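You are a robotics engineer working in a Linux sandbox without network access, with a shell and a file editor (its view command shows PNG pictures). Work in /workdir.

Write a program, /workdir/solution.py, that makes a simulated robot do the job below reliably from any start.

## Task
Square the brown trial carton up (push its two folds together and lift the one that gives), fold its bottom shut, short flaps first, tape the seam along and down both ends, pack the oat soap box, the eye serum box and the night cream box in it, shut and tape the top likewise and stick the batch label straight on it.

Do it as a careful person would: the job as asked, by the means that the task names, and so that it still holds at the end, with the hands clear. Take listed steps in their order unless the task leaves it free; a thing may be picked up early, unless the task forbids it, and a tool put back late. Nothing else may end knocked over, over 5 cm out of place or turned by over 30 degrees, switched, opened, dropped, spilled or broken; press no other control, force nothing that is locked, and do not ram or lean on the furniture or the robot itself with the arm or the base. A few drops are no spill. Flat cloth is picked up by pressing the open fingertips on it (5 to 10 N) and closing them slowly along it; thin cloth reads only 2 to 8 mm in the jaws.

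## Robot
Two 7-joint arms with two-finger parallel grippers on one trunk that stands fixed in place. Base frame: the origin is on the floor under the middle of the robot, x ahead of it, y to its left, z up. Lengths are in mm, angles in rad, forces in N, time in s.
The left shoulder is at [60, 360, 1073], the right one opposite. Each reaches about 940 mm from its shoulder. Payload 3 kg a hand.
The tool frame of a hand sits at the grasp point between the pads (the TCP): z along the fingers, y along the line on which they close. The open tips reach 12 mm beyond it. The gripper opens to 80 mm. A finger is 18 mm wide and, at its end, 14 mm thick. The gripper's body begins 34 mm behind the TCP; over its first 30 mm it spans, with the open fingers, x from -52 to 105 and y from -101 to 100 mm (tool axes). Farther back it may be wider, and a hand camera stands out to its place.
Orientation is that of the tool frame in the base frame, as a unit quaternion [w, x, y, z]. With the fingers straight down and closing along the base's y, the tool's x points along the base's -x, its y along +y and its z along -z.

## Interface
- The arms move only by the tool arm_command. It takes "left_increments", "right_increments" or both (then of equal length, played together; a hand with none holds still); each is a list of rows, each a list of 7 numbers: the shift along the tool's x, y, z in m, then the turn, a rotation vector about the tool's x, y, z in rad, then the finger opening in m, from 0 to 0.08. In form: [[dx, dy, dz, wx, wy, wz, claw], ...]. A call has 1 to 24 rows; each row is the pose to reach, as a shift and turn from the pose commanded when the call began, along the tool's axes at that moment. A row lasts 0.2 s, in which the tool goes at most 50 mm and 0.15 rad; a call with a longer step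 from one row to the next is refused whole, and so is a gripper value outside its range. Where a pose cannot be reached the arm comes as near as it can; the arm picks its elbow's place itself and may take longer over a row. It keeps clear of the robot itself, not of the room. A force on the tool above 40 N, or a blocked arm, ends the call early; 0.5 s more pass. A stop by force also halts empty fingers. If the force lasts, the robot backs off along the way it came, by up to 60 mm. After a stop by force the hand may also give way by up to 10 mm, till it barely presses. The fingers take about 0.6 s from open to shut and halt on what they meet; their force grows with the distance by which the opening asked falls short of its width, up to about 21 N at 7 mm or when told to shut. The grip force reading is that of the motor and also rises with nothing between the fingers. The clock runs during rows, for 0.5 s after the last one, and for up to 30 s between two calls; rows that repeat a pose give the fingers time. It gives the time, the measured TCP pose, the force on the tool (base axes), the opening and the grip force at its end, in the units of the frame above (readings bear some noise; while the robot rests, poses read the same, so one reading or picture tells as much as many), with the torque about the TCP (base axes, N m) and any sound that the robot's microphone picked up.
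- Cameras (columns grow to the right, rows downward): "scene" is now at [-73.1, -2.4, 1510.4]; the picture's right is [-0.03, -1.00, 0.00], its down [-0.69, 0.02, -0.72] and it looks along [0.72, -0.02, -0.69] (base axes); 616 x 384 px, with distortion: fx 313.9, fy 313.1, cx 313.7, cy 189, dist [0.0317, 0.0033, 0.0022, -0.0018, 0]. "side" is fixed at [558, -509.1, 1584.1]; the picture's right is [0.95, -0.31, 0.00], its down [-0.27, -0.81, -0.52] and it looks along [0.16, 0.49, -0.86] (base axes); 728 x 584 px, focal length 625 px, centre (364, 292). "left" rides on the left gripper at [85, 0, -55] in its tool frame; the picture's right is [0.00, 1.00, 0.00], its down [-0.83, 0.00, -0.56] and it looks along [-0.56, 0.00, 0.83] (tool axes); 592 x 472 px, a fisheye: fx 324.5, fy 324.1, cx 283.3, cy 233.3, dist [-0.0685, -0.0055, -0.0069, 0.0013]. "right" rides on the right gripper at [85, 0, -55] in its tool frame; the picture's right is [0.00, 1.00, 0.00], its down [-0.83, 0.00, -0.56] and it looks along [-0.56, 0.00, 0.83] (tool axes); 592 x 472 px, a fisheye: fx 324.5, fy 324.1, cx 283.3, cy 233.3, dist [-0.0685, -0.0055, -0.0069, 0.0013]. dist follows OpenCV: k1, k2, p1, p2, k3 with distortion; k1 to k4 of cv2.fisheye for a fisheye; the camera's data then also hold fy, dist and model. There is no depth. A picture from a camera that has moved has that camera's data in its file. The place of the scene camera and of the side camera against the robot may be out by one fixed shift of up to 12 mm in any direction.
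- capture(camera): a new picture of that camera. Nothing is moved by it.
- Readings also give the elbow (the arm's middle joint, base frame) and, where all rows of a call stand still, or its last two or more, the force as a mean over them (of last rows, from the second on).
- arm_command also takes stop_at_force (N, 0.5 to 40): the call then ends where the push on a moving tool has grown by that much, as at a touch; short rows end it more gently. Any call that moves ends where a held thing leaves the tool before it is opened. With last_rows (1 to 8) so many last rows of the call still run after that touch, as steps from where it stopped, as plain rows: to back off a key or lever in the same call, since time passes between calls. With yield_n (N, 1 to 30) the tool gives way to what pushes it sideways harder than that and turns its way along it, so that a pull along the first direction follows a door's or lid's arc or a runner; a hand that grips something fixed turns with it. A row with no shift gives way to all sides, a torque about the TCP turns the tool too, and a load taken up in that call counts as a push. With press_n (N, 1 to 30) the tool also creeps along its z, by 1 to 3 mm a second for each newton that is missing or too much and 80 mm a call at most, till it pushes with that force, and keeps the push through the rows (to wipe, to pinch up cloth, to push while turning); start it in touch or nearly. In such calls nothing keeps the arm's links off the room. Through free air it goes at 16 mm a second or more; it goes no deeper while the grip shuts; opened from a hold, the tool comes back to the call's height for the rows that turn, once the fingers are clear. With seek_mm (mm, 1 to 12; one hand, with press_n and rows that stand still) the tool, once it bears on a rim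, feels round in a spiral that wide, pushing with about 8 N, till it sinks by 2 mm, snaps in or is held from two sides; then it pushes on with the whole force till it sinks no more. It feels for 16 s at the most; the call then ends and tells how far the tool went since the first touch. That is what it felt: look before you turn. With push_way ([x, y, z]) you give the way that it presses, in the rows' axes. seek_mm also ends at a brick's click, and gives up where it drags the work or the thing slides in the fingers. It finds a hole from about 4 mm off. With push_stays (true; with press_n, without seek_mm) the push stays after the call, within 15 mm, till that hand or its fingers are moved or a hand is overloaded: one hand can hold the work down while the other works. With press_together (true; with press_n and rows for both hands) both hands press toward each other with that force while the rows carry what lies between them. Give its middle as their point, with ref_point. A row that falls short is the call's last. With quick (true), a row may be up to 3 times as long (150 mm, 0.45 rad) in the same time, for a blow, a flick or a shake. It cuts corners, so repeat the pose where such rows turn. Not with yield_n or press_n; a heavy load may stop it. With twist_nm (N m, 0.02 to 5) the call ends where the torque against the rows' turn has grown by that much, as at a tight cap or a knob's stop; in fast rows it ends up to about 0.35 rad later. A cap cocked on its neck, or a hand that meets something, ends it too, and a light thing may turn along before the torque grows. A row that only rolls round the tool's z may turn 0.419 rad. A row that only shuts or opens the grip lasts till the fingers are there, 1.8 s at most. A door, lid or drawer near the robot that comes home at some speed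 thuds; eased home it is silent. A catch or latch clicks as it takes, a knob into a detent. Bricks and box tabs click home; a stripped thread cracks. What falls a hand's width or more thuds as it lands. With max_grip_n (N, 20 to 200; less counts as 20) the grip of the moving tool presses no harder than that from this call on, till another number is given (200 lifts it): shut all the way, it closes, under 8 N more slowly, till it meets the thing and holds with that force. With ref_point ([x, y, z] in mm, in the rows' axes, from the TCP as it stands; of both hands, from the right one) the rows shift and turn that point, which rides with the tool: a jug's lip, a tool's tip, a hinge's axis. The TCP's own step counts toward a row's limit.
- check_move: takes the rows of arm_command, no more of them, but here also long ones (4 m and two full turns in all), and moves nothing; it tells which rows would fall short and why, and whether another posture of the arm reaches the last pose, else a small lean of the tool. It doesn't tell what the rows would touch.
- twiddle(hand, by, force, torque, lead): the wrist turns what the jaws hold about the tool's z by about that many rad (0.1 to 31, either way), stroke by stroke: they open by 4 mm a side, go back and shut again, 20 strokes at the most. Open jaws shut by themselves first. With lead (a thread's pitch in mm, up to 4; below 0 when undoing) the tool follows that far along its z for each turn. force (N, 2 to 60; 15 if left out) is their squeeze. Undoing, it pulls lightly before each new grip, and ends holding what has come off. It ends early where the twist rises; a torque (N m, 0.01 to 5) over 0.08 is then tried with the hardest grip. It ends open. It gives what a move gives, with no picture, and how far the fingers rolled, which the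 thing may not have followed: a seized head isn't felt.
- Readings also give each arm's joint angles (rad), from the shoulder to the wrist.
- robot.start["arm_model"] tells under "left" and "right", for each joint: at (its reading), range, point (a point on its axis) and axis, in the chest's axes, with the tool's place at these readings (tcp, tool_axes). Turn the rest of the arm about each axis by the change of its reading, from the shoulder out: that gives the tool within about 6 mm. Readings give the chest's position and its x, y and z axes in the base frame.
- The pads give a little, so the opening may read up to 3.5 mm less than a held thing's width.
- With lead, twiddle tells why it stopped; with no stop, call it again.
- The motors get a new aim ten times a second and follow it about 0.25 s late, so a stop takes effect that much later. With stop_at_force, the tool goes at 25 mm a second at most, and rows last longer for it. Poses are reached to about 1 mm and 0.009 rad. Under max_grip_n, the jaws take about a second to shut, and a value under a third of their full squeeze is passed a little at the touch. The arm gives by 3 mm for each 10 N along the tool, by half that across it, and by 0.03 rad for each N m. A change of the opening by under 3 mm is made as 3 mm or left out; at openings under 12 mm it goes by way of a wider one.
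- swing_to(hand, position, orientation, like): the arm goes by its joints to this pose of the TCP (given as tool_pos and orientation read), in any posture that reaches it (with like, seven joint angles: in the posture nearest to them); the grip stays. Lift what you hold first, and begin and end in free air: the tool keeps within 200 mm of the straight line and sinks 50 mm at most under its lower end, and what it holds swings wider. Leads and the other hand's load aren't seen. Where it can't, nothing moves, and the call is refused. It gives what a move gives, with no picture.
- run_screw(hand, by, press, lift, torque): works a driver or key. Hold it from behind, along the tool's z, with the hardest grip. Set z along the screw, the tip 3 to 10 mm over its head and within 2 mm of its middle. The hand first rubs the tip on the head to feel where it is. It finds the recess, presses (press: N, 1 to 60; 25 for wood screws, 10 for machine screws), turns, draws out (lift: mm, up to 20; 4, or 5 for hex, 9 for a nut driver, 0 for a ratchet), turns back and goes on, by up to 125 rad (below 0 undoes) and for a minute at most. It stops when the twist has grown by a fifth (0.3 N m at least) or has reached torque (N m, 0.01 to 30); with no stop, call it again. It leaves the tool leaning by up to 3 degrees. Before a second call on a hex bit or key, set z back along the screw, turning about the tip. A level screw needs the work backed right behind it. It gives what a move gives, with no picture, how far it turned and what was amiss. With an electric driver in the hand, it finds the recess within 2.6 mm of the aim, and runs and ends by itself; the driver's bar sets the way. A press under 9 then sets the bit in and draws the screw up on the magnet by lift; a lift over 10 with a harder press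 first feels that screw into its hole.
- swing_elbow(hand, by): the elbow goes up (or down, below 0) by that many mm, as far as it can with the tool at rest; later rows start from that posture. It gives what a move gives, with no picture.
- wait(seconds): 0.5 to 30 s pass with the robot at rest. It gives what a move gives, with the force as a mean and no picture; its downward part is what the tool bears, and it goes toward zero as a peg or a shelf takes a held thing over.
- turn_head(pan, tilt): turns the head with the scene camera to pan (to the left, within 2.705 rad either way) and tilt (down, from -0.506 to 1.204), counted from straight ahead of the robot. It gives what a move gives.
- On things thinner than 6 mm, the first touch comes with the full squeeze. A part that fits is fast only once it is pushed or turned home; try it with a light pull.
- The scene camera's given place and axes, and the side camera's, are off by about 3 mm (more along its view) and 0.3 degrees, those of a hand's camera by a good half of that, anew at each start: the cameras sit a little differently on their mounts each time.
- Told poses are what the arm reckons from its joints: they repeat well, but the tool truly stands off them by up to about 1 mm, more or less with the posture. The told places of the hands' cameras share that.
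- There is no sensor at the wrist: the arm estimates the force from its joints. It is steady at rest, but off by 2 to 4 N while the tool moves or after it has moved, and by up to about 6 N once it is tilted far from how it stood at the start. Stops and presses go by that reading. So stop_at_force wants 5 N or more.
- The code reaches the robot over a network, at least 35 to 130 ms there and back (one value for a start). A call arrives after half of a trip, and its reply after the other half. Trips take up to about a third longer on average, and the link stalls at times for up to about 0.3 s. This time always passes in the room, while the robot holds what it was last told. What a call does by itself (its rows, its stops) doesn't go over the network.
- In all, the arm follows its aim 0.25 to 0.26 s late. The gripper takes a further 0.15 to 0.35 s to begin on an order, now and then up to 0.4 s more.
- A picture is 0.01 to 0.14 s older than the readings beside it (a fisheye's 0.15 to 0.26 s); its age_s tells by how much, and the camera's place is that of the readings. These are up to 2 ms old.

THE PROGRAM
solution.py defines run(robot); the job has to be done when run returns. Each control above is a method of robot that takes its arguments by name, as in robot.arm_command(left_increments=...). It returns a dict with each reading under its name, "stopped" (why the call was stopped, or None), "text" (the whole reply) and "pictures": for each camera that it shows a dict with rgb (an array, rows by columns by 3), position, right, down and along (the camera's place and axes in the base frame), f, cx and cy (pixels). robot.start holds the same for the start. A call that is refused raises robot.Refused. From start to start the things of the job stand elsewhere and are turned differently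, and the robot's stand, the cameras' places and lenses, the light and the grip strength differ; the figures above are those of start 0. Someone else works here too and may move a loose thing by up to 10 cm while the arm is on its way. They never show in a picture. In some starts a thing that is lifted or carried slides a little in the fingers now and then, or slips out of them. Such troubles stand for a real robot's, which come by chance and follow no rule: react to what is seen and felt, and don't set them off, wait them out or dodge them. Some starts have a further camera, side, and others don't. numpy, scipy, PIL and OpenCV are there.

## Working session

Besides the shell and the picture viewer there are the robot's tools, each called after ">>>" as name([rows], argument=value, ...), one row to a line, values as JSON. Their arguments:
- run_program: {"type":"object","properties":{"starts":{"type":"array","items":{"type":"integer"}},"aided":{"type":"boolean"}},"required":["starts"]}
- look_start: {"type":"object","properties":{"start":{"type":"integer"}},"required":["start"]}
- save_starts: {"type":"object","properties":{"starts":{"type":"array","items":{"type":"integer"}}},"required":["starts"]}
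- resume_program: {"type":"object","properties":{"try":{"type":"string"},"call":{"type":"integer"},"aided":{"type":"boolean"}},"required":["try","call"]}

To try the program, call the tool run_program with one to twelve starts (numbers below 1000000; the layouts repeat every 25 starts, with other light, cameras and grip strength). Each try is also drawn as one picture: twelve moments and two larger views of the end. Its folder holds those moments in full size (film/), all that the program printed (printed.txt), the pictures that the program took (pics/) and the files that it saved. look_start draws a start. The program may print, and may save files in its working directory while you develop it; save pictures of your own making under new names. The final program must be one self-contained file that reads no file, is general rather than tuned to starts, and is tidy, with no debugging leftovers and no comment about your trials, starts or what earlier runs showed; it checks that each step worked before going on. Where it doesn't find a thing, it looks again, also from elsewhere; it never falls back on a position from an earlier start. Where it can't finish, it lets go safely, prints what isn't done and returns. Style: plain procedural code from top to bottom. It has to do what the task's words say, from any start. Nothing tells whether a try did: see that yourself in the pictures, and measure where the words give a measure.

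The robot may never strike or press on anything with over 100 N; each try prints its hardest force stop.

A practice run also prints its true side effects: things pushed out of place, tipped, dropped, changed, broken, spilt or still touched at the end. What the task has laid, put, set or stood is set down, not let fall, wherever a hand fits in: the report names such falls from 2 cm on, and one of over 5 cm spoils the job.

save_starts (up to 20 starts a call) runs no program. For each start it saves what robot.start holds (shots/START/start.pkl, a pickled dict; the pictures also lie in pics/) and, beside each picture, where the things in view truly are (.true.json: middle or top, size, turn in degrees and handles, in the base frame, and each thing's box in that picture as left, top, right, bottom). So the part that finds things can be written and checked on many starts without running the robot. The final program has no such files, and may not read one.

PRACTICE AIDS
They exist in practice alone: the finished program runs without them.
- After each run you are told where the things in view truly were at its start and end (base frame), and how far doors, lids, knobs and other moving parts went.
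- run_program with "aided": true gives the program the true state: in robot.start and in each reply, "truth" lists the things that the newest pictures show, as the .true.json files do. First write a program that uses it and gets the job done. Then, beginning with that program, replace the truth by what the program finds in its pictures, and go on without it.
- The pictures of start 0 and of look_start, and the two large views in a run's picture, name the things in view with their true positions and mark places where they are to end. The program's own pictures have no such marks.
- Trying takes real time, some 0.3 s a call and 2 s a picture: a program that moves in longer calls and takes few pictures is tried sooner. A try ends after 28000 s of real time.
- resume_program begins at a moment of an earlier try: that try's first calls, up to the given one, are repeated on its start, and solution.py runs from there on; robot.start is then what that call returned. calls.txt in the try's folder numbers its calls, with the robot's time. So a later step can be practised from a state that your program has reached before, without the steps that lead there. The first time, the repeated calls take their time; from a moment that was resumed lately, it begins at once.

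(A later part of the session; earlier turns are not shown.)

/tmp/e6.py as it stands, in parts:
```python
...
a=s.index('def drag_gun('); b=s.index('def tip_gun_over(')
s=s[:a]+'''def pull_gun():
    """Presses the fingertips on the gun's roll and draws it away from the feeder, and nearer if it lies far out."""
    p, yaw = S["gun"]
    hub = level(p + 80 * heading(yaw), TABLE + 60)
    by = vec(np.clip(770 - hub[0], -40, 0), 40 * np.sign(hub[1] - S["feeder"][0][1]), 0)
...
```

```bash
cd /workdir/src; cat c_boxes.py; cat f_pack.py; cat z_run.py
```

```text
# ---------------------------------------------------------------- the three boxes

def survey():
    """Finds the table's edges and, roughly, the boxes."""
    rest(*HANDS)
    S["last"] = S["robot"].turn_head(pan=0.0, tilt=0.8)
    picture = snapshot("scene")
    S["front"], S["edge"] = table_edges(picture)
    need(480 < S["front"] < 680 and S["edge"] < -250, "the table's edges were not found")
    print("   table", S["front"], S["edge"])  #DEV
    for name, (_, size) in BOXES.items():
        near = spot_box(picture, name)
        if near is not None:
            S["boxes"][name] = level(near, TABLE), 0.0, size


def note_box(picture, name, near):
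    box = locate_box(picture, name, near)
    if box is not None:
        S["boxes"][name] = box
    print("    box", name, box and (box[0][:2], round(box[1]), box[2][1]), "true", true(name))  #DEV
    return box


def find_box(name):
    """Looks for a box where it was last, then where the head sees it, then all over the table's right part."""
    sweep = [vec(x, S["edge"] + y, TABLE) for y in (120, 300, 480) for x in (660, 820)]
    height = CLEAR
    for near in [S["boxes"].get(name, [None])[0], "head", *sweep]:
        if isinstance(near, str):
            rest("right")
            near, height = spot_box(snapshot("scene"), name), 1010
        if near is not None and note_box(look_down("right", near, height), name, near):
            return S["boxes"][name]
    raise RuntimeError(f"the {name} was not found")


def other_boxes(name):
    carton = [(*S["carton"], (LENGTH, WIDTH + 100, 178))] if "carton" in S else []
    return [box for other, box in S["boxes"].items() if other != name] + carton


def opening_for(box):
    return min(80.0, box[2][1] + 24)


def clearance(name, pose):
    """The room that the open right hand has at a pose, to the table and to the other boxes."""
    points = hand_points(pose, opening_for(S["boxes"][name]))
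    return min(room(points, other_boxes(name)), 2 * (points[:, 2].min() - TABLE))


def grasps(name):
    """Ways to take a box across its width, the handiest first, as (pose, the same pose with the pads upright)."""
    p, yaw, size = S["boxes"][name]
    found = []
    for way, tilt, aside, off in itertools.product(yaw + np.arange(0, 360, 90 if size[0] == size[1] else 180),
                                                   range(-40, 31, 10), range(-18, 19, 6), (0, -0.25, 0.25)):
        at = p + UP * (size[2] - 9 + 0.1 * abs(tilt)) + heading(way) * off * size[0]
        pose = at, turned(heading(way), aside) @ facing(way, tilt)
        if can_take("right", pose) and can_take("right", drawn_back(pose, 110)):
            spare = clearance(name, pose)
            cost = abs(tilt) / 4 + abs(aside) + 24 * abs(off) + abs(roll_of("right", pose)[0]) / 30
            found += [(cost + 3 * max(0, 12 - spare), pose, (at, facing(way, tilt)))] * int(spare > 2)
    return [(pose, upright) for _, pose, upright in sorted(found, key=lambda entry: entry[0])]


def holds_box(name):
    return abs(gap("right") - S["boxes"][name][2][1] + 1.5) < 4.5


def take_box(name, choose):
    """Picks a box up with the grasp that choose() names. Returns what choose() planned, or None if it failed."""
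    box = S["boxes"][name]
    for _ in range(3):
        plan = choose(name)
        if plan is None:
            return None
        travel("right", drawn_back(plan[0], 110), CLEAR, claw=opening_for(box))
        before, box = box, note_box(snapshot("right"), name, box[0])
        if box is None:
            return None
        if np.linalg.norm(box[0] - before[0]) < 15 and abs(wrap(box[1] - before[1], 90)) < 10:
            break
    plan = choose(name)
    if plan is None:
        return None
    travel("right", drawn_back(plan[0], 60), 0, step=20)
    if not feel("right", plan[0][0], 7):
        attempt({"right": [plan[0]]}, claw=box[2][1] - 7)
        if holds_box(name) and not attempt({"right": [(plan[0][0] + 48 * UP, plan[0][1])]}, step=12):
            if holds_box(name):
                print("    grip", S["last"]["right_gripper_force"])  #DEV
                S["held"]["right"] = name, plan[0]
                return plan
    release_box(name)
    return None


def release_box(name):
    S["held"]["right"] = None
    move("right", claw=opening_for(S["boxes"][name]))
    move("right", drawn_back(S["aim"]["right"], 110)[0], step=25)


def outward(p):
    """The azimuth from the right shoulder to a place. A hand that tilts along it need not spin its wrist."""
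    return azimuth(p - shoulder("right"))


def own_places(name):
    """Where a box is to wait, in a row along the table's right edge."""
    return [vec(S["front"] + PARKED[name] + more, S["edge"] + 62, TABLE) for more in (0, 8, -8)]


def spare_places(name):
    """Places beside that row, those with the most room first."""
    places = [vec(S["front"] + x, S["edge"] + y, TABLE) for x in range(80, 221, 35) for y in (160, 200, 240)]
    return sorted(places, key=lambda place: -room(place[None] + 20 * UP, other_boxes(name)))


def parked(name):
    p, yaw, size = S["boxes"][name]
    askew = wrap(yaw - outward(p), 90 if size[0] == size[1] else 180)
    return np.abs(p - own_places(name)[0]).max() < 16 and abs(askew) < 15


def parking(name, places):
    """A grasp for a box, the pose that sets it down at the first of these places that will do, and that place."""
    p, yaw, size = S["boxes"][name]
    body = lattice(-size[0] / 2, size[0] / 2, -size[1] / 2, size[1] / 2, 0, size[2])
    ways = grasps(name)
    for place in places:
        for pose, (at, upright) in ways if room(body + place, other_boxes(name)) > 10 else []:
            way = azimuth(upright[:, 0])
            for turn in (turned(UP, outward(place) + 180 - way), turned(UP, outward(place) - way)):
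                put = place + turn @ (at - p), turn @ upright
                if can_take("right", put) and clearance(name, put) > 8:
                    return pose, put, place
    return None


def pulling(name):
    """The pose in which the fingertips touch a far box's top, and the stroke that then brings it nearest.

    The stroke heads for where the top goes on beyond the fingertips, so that the box does not tip.
    """
    p, yaw, size = S["boxes"][name]
    r, found = facing(outward(p), -44), []
    for x, y in itertools.product(*[np.arange(3 - side / 2, side / 2 - 2, 4) for side in size[:2]]):
        spot = p + turned(UP, yaw) @ vec(x, y, size[2])
        pose = by_tip(spot + 9 * r[:, 0], r)
        if not in_reach("right", (pose[0] - 6 * UP, r), 717.5):
            continue
        for aside in range(-80, 81, 8):
            way = -heading(outward(p) + aside)
            inside = (vec(*size) / 2 - np.abs((vec(spot, spot + 22 * way) - p) @ turned(UP, yaw)))[:, :2].min()
            if inside > 2 and (p + 70 * way)[1] > S["edge"] + 45:
                found.append((cos(aside) + min(inside, 14) / 30, pose, 70 * way))
    need(found, f"the {name} lies out of reach")
    return max(found, key=lambda entry: entry[0])[1:]


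def pull_box(name):
    """Presses the fingertips on a box and draws it nearer."""
    (top, r), stroke = pulling(name)
    travel("right", drawn_in("right", (top + 50 * UP, r)), CLEAR, claw=0)
    if "force" in (attempt({"right": [(top + 12 * UP, r), (top - 6 * UP, r)]}, step=5, stop_at_force=5) or ""):
        low = S["aim"]["right"][0] - 2 * UP
        show("on top", "right")  #DEV
        attempt({"right": [(low, r), (low + stroke, r)]}, step=8)
        show("drawn", "right"); print("    stroke", stroke)  #DEV
        p, yaw, size = S["boxes"][name]
        S["boxes"][name] = p + stroke, yaw, size
    shift("right", 90 * UP, step=20)


def too_far(name):
    return np.linalg.norm((S["boxes"][name][0] - shoulder("right"))[:2]) > 760 and not grasps(name)


def move_box(name, places):
    """Moves a box to one of these places, and notes where it then lies."""
    if too_far(name):
        pull_box(name)
        find_box(name)
    plan = take_box(name, lambda name: parking(name, places))
    if plan:
        _, put, place = plan
        print("    park", name, plan[0][0], "lean", plan[0][1][:, 2] * 57, "->", place)  #DEV
        if not attempt({"right": route("right", (put[0] + 15 * UP, put[1]), put[0][2] + 48)}, step=25):
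            attempt({"right": [(put[0] - 2 * UP, put[1])]}, step=5, stop_at_force=6)
            S["boxes"][name] = place, outward(place), S["boxes"][name][2]
        release_box(name)
    if not note_box(snapshot("right"), name, S["boxes"][name][0]):
        find_box(name)


def free_box(name):
    """Moves a box to a spare place, and before it the box next to it where that is in the hand's way."""
    others = sorted(set(S["boxes"]) - {name}, key=lambda other: room(S["boxes"][name][0][None], [S["boxes"][other]]))
    if others and not too_far(name) and not parking(name, spare_places(name)):
        move_box(others[0], spare_places(others[0]))
    move_box(name, spare_places(name))


def park_boxes():
    """Sets the boxes aside, so that the carton has room."""
    for name in BOXES:
        find_box(name)
    for k in range(14):
        waiting = sorted((name for name in BOXES if not parked(name)), key=lambda name: S["boxes"][name][0][1])
        if not waiting:
            return rest("right")
        name = next((name for name in waiting if parking(name, own_places(name))), None)
        if name:
            move_box(name, own_places(name))
        else:
            free_box(waiting[k % len(waiting)])
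    raise RuntimeError("the boxes could not be set aside")


# ---------------------------------------------------------------- packing

def stowing(name):
    """A grasp with which the hand can follow a box down into the carton, or None."""
    p, yaw, size = S["boxes"][name]
    _, out, reach, tilt, _ = STOWED[name]
    for way in sorted(wrap(yaw + np.arange(0, 360, 90 if size[0] == size[1] else 180)), key=abs):
        pose = p + UP * (size[2] + 1) - heading(way) * (out - reach), facing(way, tilt)
        if can_take("right", pose) and can_take("right", drawn_back(pose, 110)) and clearance(name, pose) > 2:
            return (pose,)
    return None


def over_box(name, height):
    """The pose over a box that has the fingers straight down."""
    p = S["boxes"][name][0]
    return drawn_in("right", (level(p, height), facing(outward(p))))


def stow(name):
    """Carries the box in the right hand low over the table to the carton, lifts it in and sets it down.

    A box that meets the rim is moved toward the seam, and one that meets another box away from it.
    """
    side, _, reach, tilt, floor = STOWED[name]
    size, r = S["boxes"][name][2], facing(S["carton"][1] + side * 90, tilt)
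    beside = vec(730, -220, TABLE + size[2] + 85)
    if abs(azimuth(S["aim"]["right"][1][:, 0])) < 45:
        move("right", *over_box(name, beside[2]), step=25)
    if S["aim"]["right"][0][1] < beside[1]:
        move("right", beside, step=25)
        travel("right", (level(beside, 975), r), 0, step=25)
    height = 975
    for tries_left in range(3, -1, -1):
        p = on_carton(0, side * reach, floor + size[2] + 1)
        travel("right", (level(p, height), r), height, step=30)
        if not feel("right", p + 30 * UP, 10):
            feel("right", p)
        show("set", "right")  #DEV
        z = measured("right")[0][2]
        if z < (p[2] + 12 if tries_left else UPRIGHT - 6):
            move("right", claw=size[1] + 16)
            S["held"]["right"] = None
            return move("right", level(p, 975), step=20)
        height, reach = z + 12, reach + (4 if z < UPRIGHT - 6 else -4)
    raise RuntimeError(f"the {name} does not go down into the carton")


def shows_inside(name):
    middle, yaw = S["carton"]
    view = chart(snapshot("right"), level(middle, TABLE + 40), heading(yaw), heading(yaw + 90), (104, 70), 1.5)
    print("    inside", name, [int(part.sum() * 2.25) for part in patches(view, tinted(view, BOXES[name][0]), 0, 60)])  #DEV
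    return bool(patches(view, tinted(view, BOXES[name][0]), 0, 450))


def pack(name):
    for _ in range(6):
        place_for_work(UPRIGHT, SPREAD)
        if shows_inside(name):
            del S["boxes"][name]
            return
        travel("right", over_box(name, 975), 975)
        if take_box(name, stowing):
            stow(name)
        else:
            find_box(name)
            if not stowing(name) and parking(name, own_places(name)):
                move_box(name, own_places(name))
            elif not stowing(name):
                free_box(name)
    raise RuntimeError(f"the {name} could not be packed")


# ---------------------------------------------------------------- the job

def begin(robot):
    S.update(robot=robot, last=robot.start, chest=vec(*robot.start["chest position"]), sounds=[], boxes={}, again=False)
    S.update({"camera error": np.zeros(3), "held": dict.fromkeys(HANDS)})
    S["aim"] = {hand: measured(hand) for hand in HANDS}
    S["claw"] = dict.fromkeys(HANDS, 80.0)


def stand_back():
    """Lets go of the carton, puts back the gun or a box that a hand carries and takes the hands out of the way."""
    if S["held"]["left"] == "gun" and gap("left") < 15:
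        S["held"]["left"] = None
    if S["held"]["right"] and not holds_box(S["held"]["right"][0]):
        S["held"]["right"] = None
    if S["held"]["left"] == "gun":
        lay_gun_down()
    for hand in HANDS:
        p, r = S["aim"][hand]
        if not S["held"][hand]:
            attempt({hand: [(p, r)]}, claw=max(S["claw"][hand], 16))
        p = p - 25 * r[:, 2] * (r[2, 2] > -0.5 and not S["held"][hand])
        attempt({hand: [(p, r), (level(p, max(p[2] + 70, 1010)), r)]}, step=15)
    if S["held"]["right"]:
        name, (p, r) = S["held"]["right"]
        travel("right", (p + 40 * UP, r), 975, step=25)
        feel("right", p)
        release_box(name)
    rest(*HANDS)


def persist(step, *values):
    """Does a step, in five tries at the most.

    After a failed one the hands stand back, and a box that has come into the carton's way is set aside again.
    """
    for tries in range(5):
        S["again"] = tries > 0
        try:
            if tries:
                stand_back()
            if tries and S["boxes"] and step not in (survey, park_boxes, pack):
                park_boxes()
            return step(*values)
        except (RuntimeError, S["robot"].Refused) as trouble:
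            print("    TROUBLE", step.__name__, trouble, D["n"]); peek("trouble")  #DEV
            if STRICT: raise KeyError  #DEV
            if tries == 4:
                raise RuntimeError(trouble) from None


def give_up():
    """Lets go of everything and takes the hands clear, as far as that can be done."""
    try:
        stand_back()
        if S["held"]["left"] == "label":
            put_label_back()
            rest("left")
    except (RuntimeError, S["robot"].Refused) as trouble:
        print(f"The hands could not be taken clear: {trouble}.")


def run(robot):
    begin(robot)
    steps = [("find the table", survey),
             ("set the boxes aside", park_boxes),
             ("square the carton", square_carton),
             ("turn it bottom up", turn_bottom_up),
             ("open out its bottom", open_out, BOTTOM_UP),
             ("fold the bottom shut", fold_flaps, BOTTOM_UP),
             ("tape the bottom", tape_shut, BOTTOM_UP),
             ("slide the carton clear", place_in_the_open, BOTTOM_UP),
             ("turn it on its side", turn_on_its_side),
             ("turn it upright", turn_upright),
             ("open out its top", open_out, UPRIGHT),
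             *[(f"pack the {name}", pack, name) for name in STOWED],
             ("fold the top shut", fold_flaps, UPRIGHT),
             ("tape the top", tape_shut, UPRIGHT),
             ("slide the carton clear", place_in_the_open, UPRIGHT),
             ("lay the label on", lay_label, UPRIGHT + 1.5),
             ("press the label down", press_label, UPRIGHT + 1.5),
             ("put the tape gun back", return_gun),
             ("take the hands clear", rest, *HANDS)]
    for done, (_, step, *values) in enumerate(steps):
        if not FIRST <= done < LAST: continue  #DEV
        mark(f"s{done}"); print(f"STEP {done} {_} @{D['n']} t={S['last']['time_s']:.0f}")  #DEV
        try:
            persist(step, *values)
        except (RuntimeError, robot.Refused) as trouble:
            print(f"Stopped: {trouble}. Not done: {', '.join(what for what, *_ in steps[done:])}.")
            return give_up()
    print("The carton is packed, taped and labelled.")
```

```bash
cd /workdir/src; cat d_erect.py
```

```text
# ---------------------------------------------------------------- squaring the carton

def find_flat(near=None):
    """Looks for the flat carton with the left hand: where it is expected, where the head sees it, elsewhere."""
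    for near in [near, "head", *[vec(700, y, TABLE) for y in (250, 50)]]:
        if isinstance(near, str):
            rest("left")
            near = (locate_flat(snapshot("scene")) or [None])[0]
        flat = None if near is None else locate_flat(look_down("left", near + vec(-40, 60, 0), 1060))
        if flat:
            print("    flat", flat); said()  #DEV
            return flat
    raise RuntimeError("the flat carton was not found")


def on_flat(hand, middle, yaw, z):
    """The pose that has a hand's fingertips on its half of the flat carton."""
    out, way = (80, yaw) if hand == "left" else (130, yaw + 180)
    return level(middle + out * heading(way), z), facing(way)


def drag_flat(hands, middle, yaw, goal, goal_yaw):
    """Presses fingertips on the flat carton and draws it over the table. Tells whether they met it."""
    follow({hand: route(hand, on_flat(hand, middle, yaw, TABLE + 100), 900) for hand in hands}, claw=50)
    follow({hand: [on_flat(hand, middle, yaw, TABLE + 45)] for hand in hands}, step=15)
    met = all(feel(hand, on_flat(hand, middle, yaw, TABLE + 15)[0]) for hand in hands)
    show("flat")  #DEV
    if met:
        low = {hand: S["aim"][hand][0][2] - 4 for hand in hands}
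        follow({hand: [on_flat(hand, middle + (goal - middle) * t, yaw + (goal_yaw - yaw) * t, low[hand])
                       for t in np.linspace(0, 1, 6)] for hand in hands}, step=12, turn=0.05)
        show("dragged")  #DEV
    follow({hand: [(level(S["aim"][hand][0], TABLE + 100), S["aim"][hand][1])] for hand in hands}, step=20)
    if "right" in hands:
        rest("right")
    return met


def fetch_carton():
    """Drags the flat carton to where both hands reach its folds."""
    goal = vec(max(700, S["front"] + 134), max(S["edge"] + 338, -120), TABLE)
    middle, yaw = find_flat()
    for k in range(5):
        if abs(middle[0] - goal[0]) < 8 + k and abs(middle[1] - goal[1]) < 14 + k and abs(yaw - 90) < 4 + k:
            S["flat"] = middle, yaw
            return
        if in_reach("right", on_flat("right", middle + 15 * X, yaw, TABLE + 10)):
            hands, end = HANDS, (goal, 90.0)
        else:
            hands, end = ["left"], (vec(goal[0], min(middle[1] - 50, 140), TABLE), yaw)
        middle, yaw = find_flat(end[0] if drag_flat(hands, middle, yaw, *end) else middle)
    raise RuntimeError("the flat carton could not be drawn into place")


def squeeze(way, inward, up, newtons, step):
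    """Moves the right hand while it pushes along a way."""
    p, r = S["aim"]["right"]
    follow({"right": [(p + inward * way + up * UP, r)] * (1 if up else 8)}, step=step, press_n=newtons,
           push_way=[float(v) for v in r.T @ way])


def on_right_wall(angle, under=14.0):
    """The pose in which the right fingertips bear the right wall at an angle, some way under its upper fold."""
    corner, yaw, _ = S["tube"]
    r, out = facing(yaw + 180, max(0.0, angle - 90) / 2), -heading(yaw)
    wall = out * cos(angle) + UP * sin(angle)
    return corner + LENGTH * out + WIDTH * wall - under * (UP if angle < 90 else wall) - r @ vec(-9, 0, TIP), r


def on_left_fold(angle):
    """The pose in which the left fingertips back the left fold and the hand leans clear of the rising wall."""
    corner, yaw, _ = S["tube"]
    tilt = np.clip(angle - 38, 0, 25)
    r, high = facing(yaw, tilt), 18 * sin(tilt) + 1.5
    return corner + high * (UP - heading(yaw) * cos(angle) / sin(angle)) - r @ vec(-9, 0, TIP), r


def pop_open():
    """Pushes the two folds together and lifts the right one, which gives."""
    middle, yaw = S["flat"]
    way = heading(yaw)

    def apart():
        return (measured("left")[0] - measured("right")[0]) @ way
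    outside = [(level(middle + (FLAT / 2 + 24) * heading(side), TABLE + 74), facing(side)) for side in (yaw, yaw + 180)]
    travel_both([(p + 26 * UP, r) for p, r in outside], 900, claw=44)
    both([outside], step=15)
    for hand, (p, _) in zip(HANDS, outside):
        met = feel(hand, level(p, TABLE + 19)) or feel(hand, level(p, TABLE + 5), 5, step=2)
        need(met and measured(hand)[0][2] < TABLE + 17, "no room beside the carton")
    show("table")  #DEV
    (left, r), (right, s) = S["aim"]["left"], S["aim"]["right"]
    both([((left - 21 * way + 0.5 * UP, r), (right + 15 * way + 2.5 * UP, s))], step=4)
    show("in")  #DEV
    for newtons in (14, 28):
        squeeze(way, 0, 0, newtons, 2)
    show("pressed"); peek()  #DEV
    need(abs(apart() - FLAT - 18) < 12, "the folds are not between the hands")
    for stage in ((0, 26, 28, 2), (4, 26, 28, 2), (8, 21, 12, 3), (8, 21, 12, 3)):
        squeeze(way, *stage)
        show("lift"); peek()  #DEV
    need(apart() < FLAT - 4, "the carton did not open")
    S["tube"] = middle + ((measured("left")[0] - middle) @ way - 11) * way, yaw, 25.0
    # The fingers rise with the fold: sliding down on it while the wall is low, they would wedge it.
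    both([(on_left_fold(angle), on_right_wall(angle, under))
          for angle, under in ((45, 0), (50, 0), (54, 1), (58, 4), (62, 9), (64, 14))], step=8)
    pause(4)
    show("held"); peek()  #DEV
    follow({"right": [on_right_wall(angle) for angle in range(60, 15, -5)]}, step=12)
    show("let"); peek()  #DEV
    shift("right", -15 * way)
    shift("left", 25 * way + 10 * UP, step=10)
    print("    tube", S["tube"]); peek()  #DEV


def bend_square():
    """Holds the carton by its lowest flap and bends the walls past upright, so that they spring back square."""
    corner, yaw, angle = S["tube"]
    near, r = heading(yaw + 90), facing(yaw + 90, 56)
    hold = by_tip(corner + (WALL / 2 + FLAP - 14) * near - 110 * heading(yaw) + 22 * UP, r)[0]
    travel("left", (hold + 50 * near + 30 * UP, r), 920, claw=0)
    follow({"left": [(hold + 25 * near, r), (hold, r)]}, step=10)
    need(feel("left", hold - 22 * UP), "the lowest flap was not met")
    shift("left", -9 * UP, step=3)
    show("flap", "left"); peek()  #DEV
    follow({"right": [on_right_wall(a) for a in np.arange(angle - 5, 126, 5)]}, step=8)
    show("125"); peek()  #DEV
    idle = force("right")
    for most in range(128, 146, 2):
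        follow({"right": [on_right_wall(most)]}, step=4)
        show(f"{most}", "right")  #DEV
        if np.linalg.norm(force("right") - idle) > 7:
            break
    peek()  #DEV
    pause(10)
    follow({"right": [on_right_wall(a) for a in np.arange(most, 74, -5)]}, step=15)
    S["tube"] = corner, yaw, 90.0
    peek("let")  #DEV
    follow({"left": [(hold, r), (hold + 50 * near + 10 * UP, r)]}, step=10)
    shift("right", 80 * UP - 30 * heading(yaw))
    peek("free")  #DEV


def tube_shows():
    """Looks down on the opened carton and its right wall, and notes its place and the angle of its end walls."""
    corner, yaw, angle = S["tube"]
    middle = corner - (LENGTH + WIDTH * cos(angle)) / 2 * heading(yaw)
    rest("left")
    for eye in (level(middle - 200 * heading(yaw), 1300), level(middle - 240 * heading(yaw), 1340)):
        found, share = fit_carton(look_from("right", eye), lying_tube, (*middle[:2], yaw, angle))
        said()  #DEV
        if share > 0.95:
            middle, yaw, angle = vec(*found[:2], TABLE), *found[2:]
            S["tube"] = middle + (LENGTH + WIDTH * cos(angle) + 2) / 2 * heading(yaw), yaw, angle
            S["carton"] = middle, yaw
            return True
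    return False


def square_carton():
    if "tube" in S and tube_shows() and S["tube"][2] > 15:
        corner, yaw, angle = S["tube"]
        p, r = on_right_wall(angle - 5)
        beside = [(level(corner + 40 * heading(yaw), 940), facing(yaw, 25)), (p - 25 * heading(yaw), r)]
        travel_both(beside, 960, claw=44)
    else:
        fetch_carton()
        pop_open()
    bend_square()
    need(tube_shows() and abs(S["tube"][2] - 90) < 10, "the carton does not stay square")


# ---------------------------------------------------------------- turning and placing the carton

def clasping(pinch, yaw, roll, half):
    """The poses in which the open fingertips of the two hands are on the end walls."""
    axis = heading(yaw)
    down = turned(axis, roll) @ -UP
    slant = 14 * min(1.0, 1.42 * cos(roll))
    return [by_tip(pinch + side * axis * (half + 9 * sin(slant)),
                   axes(down * sin(slant) - side * axis * cos(slant), -down)) for side in (1, -1)]


def span():
    """Half the distance between the fingertips of the two hands."""
    left, right = [p + TIP * r[:, 2] for p, r in map(measured, HANDS)]
    return np.linalg.norm(left - right) / 2


def tumble(middle, yaw, offset, roll, goal):
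    """Takes the carton by its end walls and gives it a quarter turn, its top going away from the robot.

    middle and goal are the middle of its walls before and after; the hands take it at an offset from there.
    """
    pinch, end = middle + turned(UP, yaw - 90) @ offset, goal + turned(Y, 90) @ offset
    travel_both(clasping(pinch + 50 * UP, yaw, roll, 150), 1060, claw=50)
    both([clasping(pinch, yaw, roll, 135)], step=15)
    both([clasping(pinch, yaw, roll, 109.5)], step=5)
    half = span() - 9 * abs(S["aim"]["left"][1][:, 2] @ turned(heading(yaw), roll) @ UP)
    show(f"clasp {half:.1f}")  #DEV
    need(111 < half < 116, "the carton is not between the hands")
    half -= 3.6
    both([clasping(pinch + 20 * UP, yaw, roll, half)], step=8)
    both([clasping(pinch + (end - pinch) * t + UP * (20 + 55 * sin(180 * t)), yaw + (90 - yaw) * t, roll + 90 * t, half)
          for t in np.linspace(0.1, 1, 10)], step=12, turn=0.08)
    show("turned"); peek()  #DEV
    both([clasping(end, 90, roll + 90, half)], step=5)
    show("down")  #DEV
    both([clasping(end, 90, roll + 90, 135)], step=8)
    both([clasping(end + 60 * UP, 90, roll + 90, 150), clasping(level(end, 1060), 90, 0, 200)])


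def carton_shows(*shapes):
    """Looks down on the carton with the right hand and notes its place. Returns the shape that it has, or None.

    A shape is a function that gives the carton's corners, with the values that it takes after x, y and yaw.
    """
    middle, yaw = S["carton"]
    for eye in (level(middle, 1300), level(middle - 60 * Y, 1330)):
        picture = look_from("right", eye)
        fits = [fit_carton(picture, lambda x, y, yaw: corners(x, y, yaw, *more), (*middle[:2], yaw))
                for corners, *more in shapes]
        said()  #DEV
        best = np.argmax([share - min(np.linalg.norm(found[:2] - middle[:2]), 30) / 1000 for found, share in fits])
        (x, y, found_yaw), share = fits[best]
        if share > 0.94:
            S["carton"] = vec(x, y, TABLE), found_yaw
            return shapes[best]
    return None


def carton_shape(*shapes):
    shape = carton_shows(*shapes)
    need(shape, "the carton does not stand as it should")
    return shape


def find_carton(hinge, *bends):
    """Finds the standing carton. Returns which of these bends its upper flaps have."""
    return carton_shape(*[(standing_carton, hinge, *bend) for bend in bends])[2:]


def quarter_turn(before, after, height, offset, roll, goal):
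    """Turns the carton from the shape before to the shape after.

    The hands set it down more exactly than the camera sees it, so the difference corrects later pictures.
    """
    if S["again"] and carton_shape(before, after) == after:
        return
    tumble(level(S["carton"][0], height), S["carton"][1], offset, roll, goal)
    S["carton"] = level(goal, TABLE), 90.0
    rest("left")
    need(carton_shape(before, after) == after, "the carton has not turned with the hands")
    error = S["carton"][0] - level(goal, TABLE)
    if np.linalg.norm(error) < 7:
        S["camera error"] = S["camera error"] + error / 2 @ S["aim"]["right"][1]
        S["carton"] = S["carton"][0] - error / 2, S["carton"][1]


def turn_bottom_up():
    goal = vec(705, S["carton"][0][1], BOTTOM_UP - 52)
    quarter_turn((lying_tube, 90), (standing_carton, BOTTOM_UP, *OPEN), TABLE + 78.5, vec(-20, 0, 40), -35, goal)


def turn_on_its_side():
    goal = level(open_place(360, 360), TABLE + 78.5)
    quarter_turn((standing_carton, BOTTOM_UP, *SHUT), (lying_carton,), BOTTOM_UP - 51.5, vec(-40, 0, 10), -35, goal)


def turn_upright():
    goal = level(open_place(360, 360), UPRIGHT - 51.5)
    quarter_turn((lying_carton,), (standing_carton, UPRIGHT, *OPEN), TABLE + 78.5, vec(-25, 0, 40), -65, goal)


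def work_place():
    return vec(np.clip(S["front"] + 100, 655, 697), 55, TABLE)


def open_place(least=380, most=520):
    """Where the carton has room for a hand at each end, between the parked boxes and the label feeder."""
    return vec(705, S["edge"] + np.clip(-S["edge"], least + 15, most + 15), TABLE)


def slide_by_flap(goal, yaw, turn, out, top):
    """Takes the carton by an upright flap, out from its middle at an angle to the seam, and slides it."""
    def on_flap(middle, way, z):
        return level(middle + heading(way + turn) * out, z), facing(way + turn + 90)
    middle, way = S["carton"]
    travel("right", on_flap(middle, way, top + 30), top + 80, claw=44)
    need(not feel("right", on_flap(middle, way, top - 7)[0]), "the flap was not where it seemed")
    move("right", claw=0)
    show("flap", "right")  #DEV
    need(gap("right") > 0.7, "the flap was missed")
    follow({"right": [on_flap(middle + (goal - middle) * t, way + (yaw - way) * t, top - 6.5)
                      for t in np.linspace(0.1, 1, 10)]}, step=10, turn=0.06)
    move("right", claw=44)
    shift("right", 50 * UP, step=20)


def facing_tips(turn, out, z, carton=None):
    """Poses with the two hands' fingertips opposite each other, out from the carton's middle.

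    With turn 0 they are on the line of the seam, with turn 90 across it. The wrists lean apart where the hands
    are close, and together where the far one would be out of reach.
    """
    middle, yaw = carton or S["carton"]
    tilt = np.interp(out, (46, 58, 87, 132, 152), (12, 10, 3, -4, -12))
    return [by_tip(level(middle + heading(way) * out, z), facing(way, tilt)) for way in (yaw + turn, yaw + turn + 180)]


def slide_by_ends(goal, yaw, top):
    """Takes the carton by its end walls, between the fingers of both hands, and slides it."""
    middle, way = S["carton"]
    rest(*HANDS, posture=ELBOW_OUT)
    travel_both(facing_tips(0, END + 24, top + 40), top + 100, claw=70)
    both([facing_tips(0, END + 24, top - 26)], step=12)
    both([facing_tips(0, END + 7, top - 26)], step=5)
    show("vice")  #DEV
    both([facing_tips(0, END + 7, top - 26, (middle + (goal - middle) * t, way + (yaw - way) * t))
          for t in np.linspace(0.1, 1, 10)], step=10, turn=0.06)
    both([facing_tips(0, END + 24, z, (goal, yaw)) for z in (top - 26, top + 70)], step=15)
    rest(*HANDS)


def stands_at(goal, yaw):
    return np.linalg.norm(S["carton"][0] - goal) < 13 and abs(S["carton"][1] - yaw) < 3.5


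def place_carton(hinge, goal, yaw, *bends):
    """Finds the standing carton and slides it to a place and azimuth. Returns which of these bends its flaps have."""
    for _ in range(5):
        bend = find_carton(hinge, *bends)
        if stands_at(goal, yaw):
            return bend
        if bend == OPEN:
            slide_by_flap(goal, yaw, 90, WIDTH / 2, hinge + FLAP)
        elif bend == SPREAD:
            slide_by_flap(goal, yaw, 180, LENGTH / 2, hinge + FLAP - 4)
        else:
            slide_by_ends(goal, yaw, hinge + 1)
        S["carton"] = goal, yaw
    raise RuntimeError("the carton does not slide into place")


def place_for_work(hinge, *bends):
    return place_carton(hinge, work_place(), SLANT, *bends)


def place_in_the_open(hinge):
    place_carton(hinge, open_place(), 90.0, SHUT)


# ---------------------------------------------------------------- the flaps

def spread_long_flaps(hinge):
    rest(*HANDS, posture=ELBOW_OUT)
    travel_both(facing_tips(90, 100, hinge + 110), hinge + 140, claw=0)
    both([facing_tips(90, 58, hinge + 100), facing_tips(90, 58, hinge + 55)], step=15)
    both([facing_tips(90, 66 + 55 * sin(bend), hinge + 2 + 55 * cos(bend)) for bend in range(0, 81, 10)], step=10)
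    pause(2)
    both([facing_tips(90, 110, hinge + 110)])
    rest(*HANDS)


def open_out(hinge):
    """Slides the open carton to where both hands reach all its flaps, and spreads the long ones out of the way."""
    for _ in range(3):
        if place_for_work(hinge, OPEN, SPREAD) == SPREAD:
            return
        spread_long_flaps(hinge)
    raise RuntimeError("the long flaps do not stay spread")


def fold_short_flaps(hinge):
    """Bends the short flaps far into the carton, so that they spring back level."""
    low = hinge - 4
    travel_both(facing_tips(0, 132, hinge + 100), hinge + 140, claw=0)
    both([facing_tips(0, 130, low + 50)], step=15)
    both([facing_tips(0, 121 - 50 * sin(bend), low + 2 + 50 * cos(bend)) for bend in range(0, 91, 10)], step=10)
    both([facing_tips(0, out, low - deep) for out, deep in ((64, 15), (68, 32), (89, 32))], step=8)
    pause(4)
    show("deep"); peek()  #DEV
    held_up = [measured(hand)[0][2] - S["aim"][hand][0][2] for hand in HANDS]
    both([facing_tips(0, 64, low - 25), facing_tips(0, 64, low + 40), facing_tips(0, 70, hinge + 100)], step=15)
    need(1 < min(held_up) and max(held_up) < 8, "a short flap did not go down under the fingers")


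def fold_long_flaps(hinge):
    both([facing_tips(45, 130, hinge + 100), facing_tips(90, 150, hinge + 90)])
    both([facing_tips(90, 152, hinge + 32)], step=15)
    both([facing_tips(90, 100, hinge + 45), facing_tips(90, 58, hinge + 42)], step=10)
    both([facing_tips(90, 48, hinge + 25), facing_tips(90, 46, hinge + 1)], step=8)
    pause(3)
    show("long"); peek()  #DEV
    both([facing_tips(90, 50, hinge + 70), facing_tips(90, 100, hinge + 130)])


def fold_flaps(hinge):
    for _ in range(3):
        if place_for_work(hinge, SPREAD, FOLDED) == FOLDED:
            S["flaps"] = FOLDED
            return
        rest(*HANDS, posture=ELBOW_OUT)
        fold_short_flaps(hinge)
        fold_long_flaps(hinge)
        rest(*HANDS)
    raise RuntimeError("the flaps do not stay folded")
```

```bash
cd /workdir/src; cat off.py overlay.py mk.py; cat /tmp/o1.py; cat /tmp/t4.txt; ./mk.py final; md5sum ../solution.py
```

```text
import json,glob,pickle,sys,time
for f in sorted(glob.glob('/workdir/src/[a-z]_*.py')): exec(''.join(l for l in open(f) if not l.rstrip().endswith('#DEV')))
sys.path.insert(0,'/workdir/dev')
from PIL import Image, ImageDraw
from sheet import sheet
from tools_truth import truth
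np.set_printoptions(precision=1, suppress=True, linewidth=200)
S['chest']=vec(0,0,1073)
def load(path):
    path=path.replace('.png','')
    p=json.load(open(path+'.json'))
    for k in ('position','right','down','along','dist'):
        if k in p: p[k]=np.array(p[k],float)
    p['rgb']=np.array(Image.open(path+'.png').convert('RGB'))
    return with_grey(p)
def pics(run,cam=''):
    return [x for x in sorted(glob.glob(f'/workdir/runs/{run}*/pics/*{cam}.png'),key=lambda x:int(x.split('/')[-1].split('_')[0])) if '/000_' not in x]
def drawn(picture,view,masks=(),k=1):
    rgb=colours_at(picture,view['points'])[0].copy(); rgb[~view['seen']]//=2
    rgb=cv2.resize(rgb,None,fx=k,fy=k)
    for m,c in zip(masks,((0,255,0),(255,0,255),(0,255,255))):
        cv2.drawContours(rgb,cv2.findContours((cv2.resize(m.astype(np.float32),None,fx=k,fy=k)>0.5).astype(np.uint8),cv2.RETR_LIST,cv2.CHAIN_APPROX_NONE)[0],-1,c,1)
    return Image.fromarray(rgb)
def tile(ims,cols,out='/tmp/a.png'):
    w,h=max(i.width for i in ims),max(i.height for i in ims)
    im=Image.new('RGB',(w*cols,h*((len(ims)+cols-1)//cols)))
    for i,a in enumerate(ims): im.paste(a,(w*(i%cols),h*(i//cols)))
    im.save(out)
def shots(run,cam):
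    """(picture, truth) of a run's own captures with one camera, for runs from scratch"""
    T=[(n,d) for n,c,d in pickle.load(open(glob.glob(f'/workdir/runs/{run}*/state.pkl')[0],'rb'))[2] if c==cam]
    P=pics(run,cam); assert len(P)==len(T),(len(P),len(T))
    for f,(n,d) in zip(P,T): yield n,load(f),d


# ================= DEV OVERLAY =================
import pickle, base64, copy, zlib, traceback, time as _time, sys as _sys
np.set_printoptions(precision=1, suppress=True, linewidth=200)
D = {"n": 0, "marks": [], "T": {}, "depth": 0}
class Proxy:
    def __init__(self, robot): self._r = robot; self.start = robot.start; self.Refused = robot.Refused
    def __getattr__(self, name):
        f = getattr(self._r, name)
        def call(**k):
            r = f(**k)
            D["n"] += 1
            if name == "capture":
                T = r.get("truth") or []
                if isinstance(T, dict): T = T["things"]
                D["new"] = {t["name"].replace("brown trial carton", "").strip() or "C": t for t in T}
                D["T"].update(D["new"])
                D.setdefault("truths", []).append((D["n"], k["camera"], D["new"]))
            else:
                open("joints.txt", "a").write(f"{D['n']} {name} " + " | ".join(f"{np.array(r[h + '_tool_pos'])} {np.round(np.degrees(r[h + '_joint angles'])).astype(int)} {np.round(r[h + '_elbow']).astype(int)}" for h in HANDS) + "\n")
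                for l in r["text"].split("\n"):
                    if l.startswith("heard") and "rip" not in l: print("   **", D["n"], l[:100])
                if r.get("stopped") and "changed by as much" not in r["stopped"]: print("   !!", D["n"], r["stopped"][:150])
                if "out of reach" in r["text"]: print("   !!", D["n"], [l[:200] for l in r["text"].split("\n") if "out of reach" in l])
            return r
        return call
def mark(name):
    D["marks"].append((name, D["n"], zlib.compress(pickle.dumps({k: v for k, v in S.items() if k not in ("robot", "last")}))))
def traced(name):
    f = globals()[name]
    def g(*a, **k):
        mark(name); print("  " * D["depth"] + f"> {name} @{D['n']} t={S['last']['time_s']:.0f}")
        D["depth"] += 1
        try: return f(*a, **k)
        finally: D["depth"] -= 1
    globals()[name] = g
def show(tag="", hands=HANDS):
    for h in ([hands] if isinstance(hands, str) else hands):
        p, R = measured(h)
        print(f"    [{tag}] @{D['n']} {h[0]} {p} e{p - S['aim'][h][0]} F{force(h)} g{gap(h)}")
def roller():
    m, yaw = S["carton"]; A = turned(UP, yaw)
    f = lambda pose: (pose[0] + pose[1] @ turned(Y, S.get('cocked', 0)) @ ROLLER - level(m, 0)) @ A
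    p, R = measured('left'); rot = Rotation.from_matrix(S['aim']['left'][1].T @ R).as_rotvec()[2] / 0.03
    print(f"    roller @{D['n']} {f(measured('left'))} e {f(measured('left')) - f(S['aim']['left'])} F {(force('left') @ A)[[0, 2]]} M {vec(*S['last']['left_moment']) @ R[:, 2]:.2f} T {rot:.2f} g{gap('left')} R {(force('right') @ A)[[0, 2]]} {''.join(s[0] for s in S['sounds'])}")
def gun_in_hand():
    S["robot"].capture(camera="scene")
    t = D["new"].get("blue tape gun"); p, R = measured("left")
    print("        gun in hand", t and (vec(*t["centre"]) - p) @ R, t and [(vec(*h) - p) @ R for h in t.get("handles", [])], t and t.get("handles") and "droop %.1f" % np.degrees((((vec(*t["centre"]) - vec(*t["handles"][0])) @ R)[2] + 0.7) / 94))
def peek(tag="", *cams):
    if not PEEK: return
    for cam in cams or (("side",) if D.get("side") else ("scene",)):
        if cam != "side" or D.get("side"): S["robot"].capture(camera=cam)
    said(tag)
def said(tag=""):
    d = D.get("new", {})
    short = lambda n: "".join(w[0] for w in n.split()[:2])
    text = " ".join(f"{short(n)}={t['now']:.0f}" for n, t in sorted(d.items()) if "now" in t)
    for a, b in (("left wall", "right wall"),):
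        if a in d and b in d:
            p, q = np.array(d[a]["centre"]), np.array(d[b]["centre"]); text += f" | mid {(p + q) / 2} az {azimuth(p - q):.1f}"
    text += "".join(f" | {n} {t.get('centre', t.get('top'))} y{t['yaw']:.0f} t{t.get('tilt')}" for n, t in d.items() if n in ("C", "inside"))
    if d: print(f"    T {tag} @{D['n']}", text)
def true(name):
    t = D.get("new", {}).get(name)
    return t and (t.get("centre"), t.get("yaw"), t.get("tilt"))
for _n in TRACE: 
    if _n in globals(): traced(_n)
_run = run
STRICT = False; DROP = False; FIRST, LAST = 0, 99
def go_on(first, last=99):
    global FIRST, LAST, begin
    FIRST, LAST = first, last
    keep, begin = begin, lambda robot: None
    try: _run(S["robot"])
    finally: begin = keep
def run(robot):
    t0 = _time.time()
    out = _sys.stdout; _sys.stdout = open("log.txt", "w", buffering=1)
    robot = Proxy(robot)
    D["side"] = "side" in robot.start.get("pictures", {})
    try:
        if SAVED:
            D["n"], D["side"], blob = pickle.loads(base64.b64decode(SAVED))
            S.update(pickle.loads(zlib.decompress(blob))); S.update(robot=robot, last=robot.start)
            if "left_tool_pos" not in S["last"]: pause(0.5)
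        elif CODE: begin(robot)
        if CODE: exec(CODE, globals())
        else: _run(robot)
    except Exception:
        print("DEV EXC", D["n"], "".join(traceback.format_exc().splitlines(True)[-7:]))
    finally:
        mark("end")
        pickle.dump((D["side"], D["marks"], D.get("truths")), open("state.pkl", "wb"))
        print(f"END @{D['n']} t={S['last'].get('time_s')} real={_time.time() - t0:.0f}")
        _sys.stdout.close(); _sys.stdout = out
        print("".join(l[:200] for l in open("log.txt").readlines()[-2:]))
#!/usr/bin/env python3
"""mk.py final | mk.py dev [CODE] [RUN MARK[#k]] ; env PEEK=0 turns dev pictures off"""
import sys, glob, pickle, base64, re, os, py_compile
parts = sorted(glob.glob('/workdir/src/[a-z]_*.py'))
text = "".join(open(p).read() for p in parts)
if sys.argv[1] == 'final':
    text = "".join(l for l in text.splitlines(True) if not l.rstrip().endswith('#DEV'))
else:
    code = sys.argv[2] if len(sys.argv) > 2 else ""
    saved = None
    if len(sys.argv) > 3:
        folder = glob.glob(f'/workdir/runs/{sys.argv[3]}*')[0]
        side, marks, _ = pickle.load(open(glob.glob(folder + '/**/state.pkl', recursive=True)[0], 'rb'))
        name, _, k = sys.argv[4].partition('#')
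        m = [m for m in marks if m[0] == name][int(k or 0)]
        saved = base64.b64encode(pickle.dumps((m[1], side, m[2]))).decode()
        print("resume", os.path.basename(folder), "call", m[1])
    trace = open('/workdir/src/trace.txt').read().split()
    text += f"\nSAVED = {saved!r}\nCODE = {code!r}\nTRACE = {trace!r}\nPEEK = {os.environ.get('PEEK', '1') == '1'}\n" + open('/workdir/src/overlay.py').read()
open('/workdir/solution.py', 'w').write(text)
py_compile.compile('/workdir/solution.py', doraise=True)
exec(open('/workdir/src/off.py').read())
S.update(front=555.0, edge=-560.0)
ims=[]
for run, nums, guess in (('131_start730', (417, 442, 451, 460, 470, 479), (657, 55, 39)),):
    for n in nums:
        p = load(f'/workdir/runs/{run}/pics/{n}_right.png')
        print(n, p['position'], fit_carton(p, lambda x, y, yaw: standing_carton(x, y, yaw, UPRIGHT, *SPREAD), guess))
        view = chart(p, vec(720, 55, TABLE), X, Y, (180, 380), 1.6)
        f, _ = fit_carton(p, lambda x, y, yaw: standing_carton(x, y, yaw, UPRIGHT, *SPREAD), guess)
        m = tinted(view, "brown")
        ims.append(drawn(p, view, (m, shadow(view, [standing_carton(*f, UPRIGHT, *SPREAD)]))))
tile(ims, 6)
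survey()
S["boxes"] = {k: v for k, v in S["boxes"].items() if k == "eye serum box"}
S["boxes"]["eye serum box"] = vec(857, -470, TABLE), -8.0, BOXES["eye serum box"][1]
S["carton"] = vec(699, 58, TABLE), 39.0; S["flaps"] = SPREAD
go_on(13, 15)
c0491fe2a4cbf2c8c90c4abdc35e4256  ../solution.py
```

```bash
cd /workdir/src; python3 /tmp/o1.py; python3 - <<'E'
from PIL import Image
im=Image.open('/tmp/a.png'); print(im.size)
E
```

```text
417 [ 656.7   53.7 1300.4] (array([657.3,  56.4,  40. ]), np.float64(0.9767579279101832))
442 [ 655.8   54.8 1300.8] (array([670.6,  39.1,  45.5]), np.float64(0.9469182125895411))
451 [ 656.    53.9 1300.9] (array([636.9,  82.6,  38.7]), np.float64(0.9669996877926943))
460 [ 655.8   54.4 1300.7] (array([670.6,  37.8,  44.8]), np.float64(0.9463574423480083))
470 [ 655.5   54.  1300.9] (array([636.2,  83.2,  38.6]), np.float64(0.9654902452008893))
479 [ 655.4   54.6 1300.8] (array([670.9,  36.8,  45.1]), np.float64(0.9464458825687112))
(1356, 476)
```

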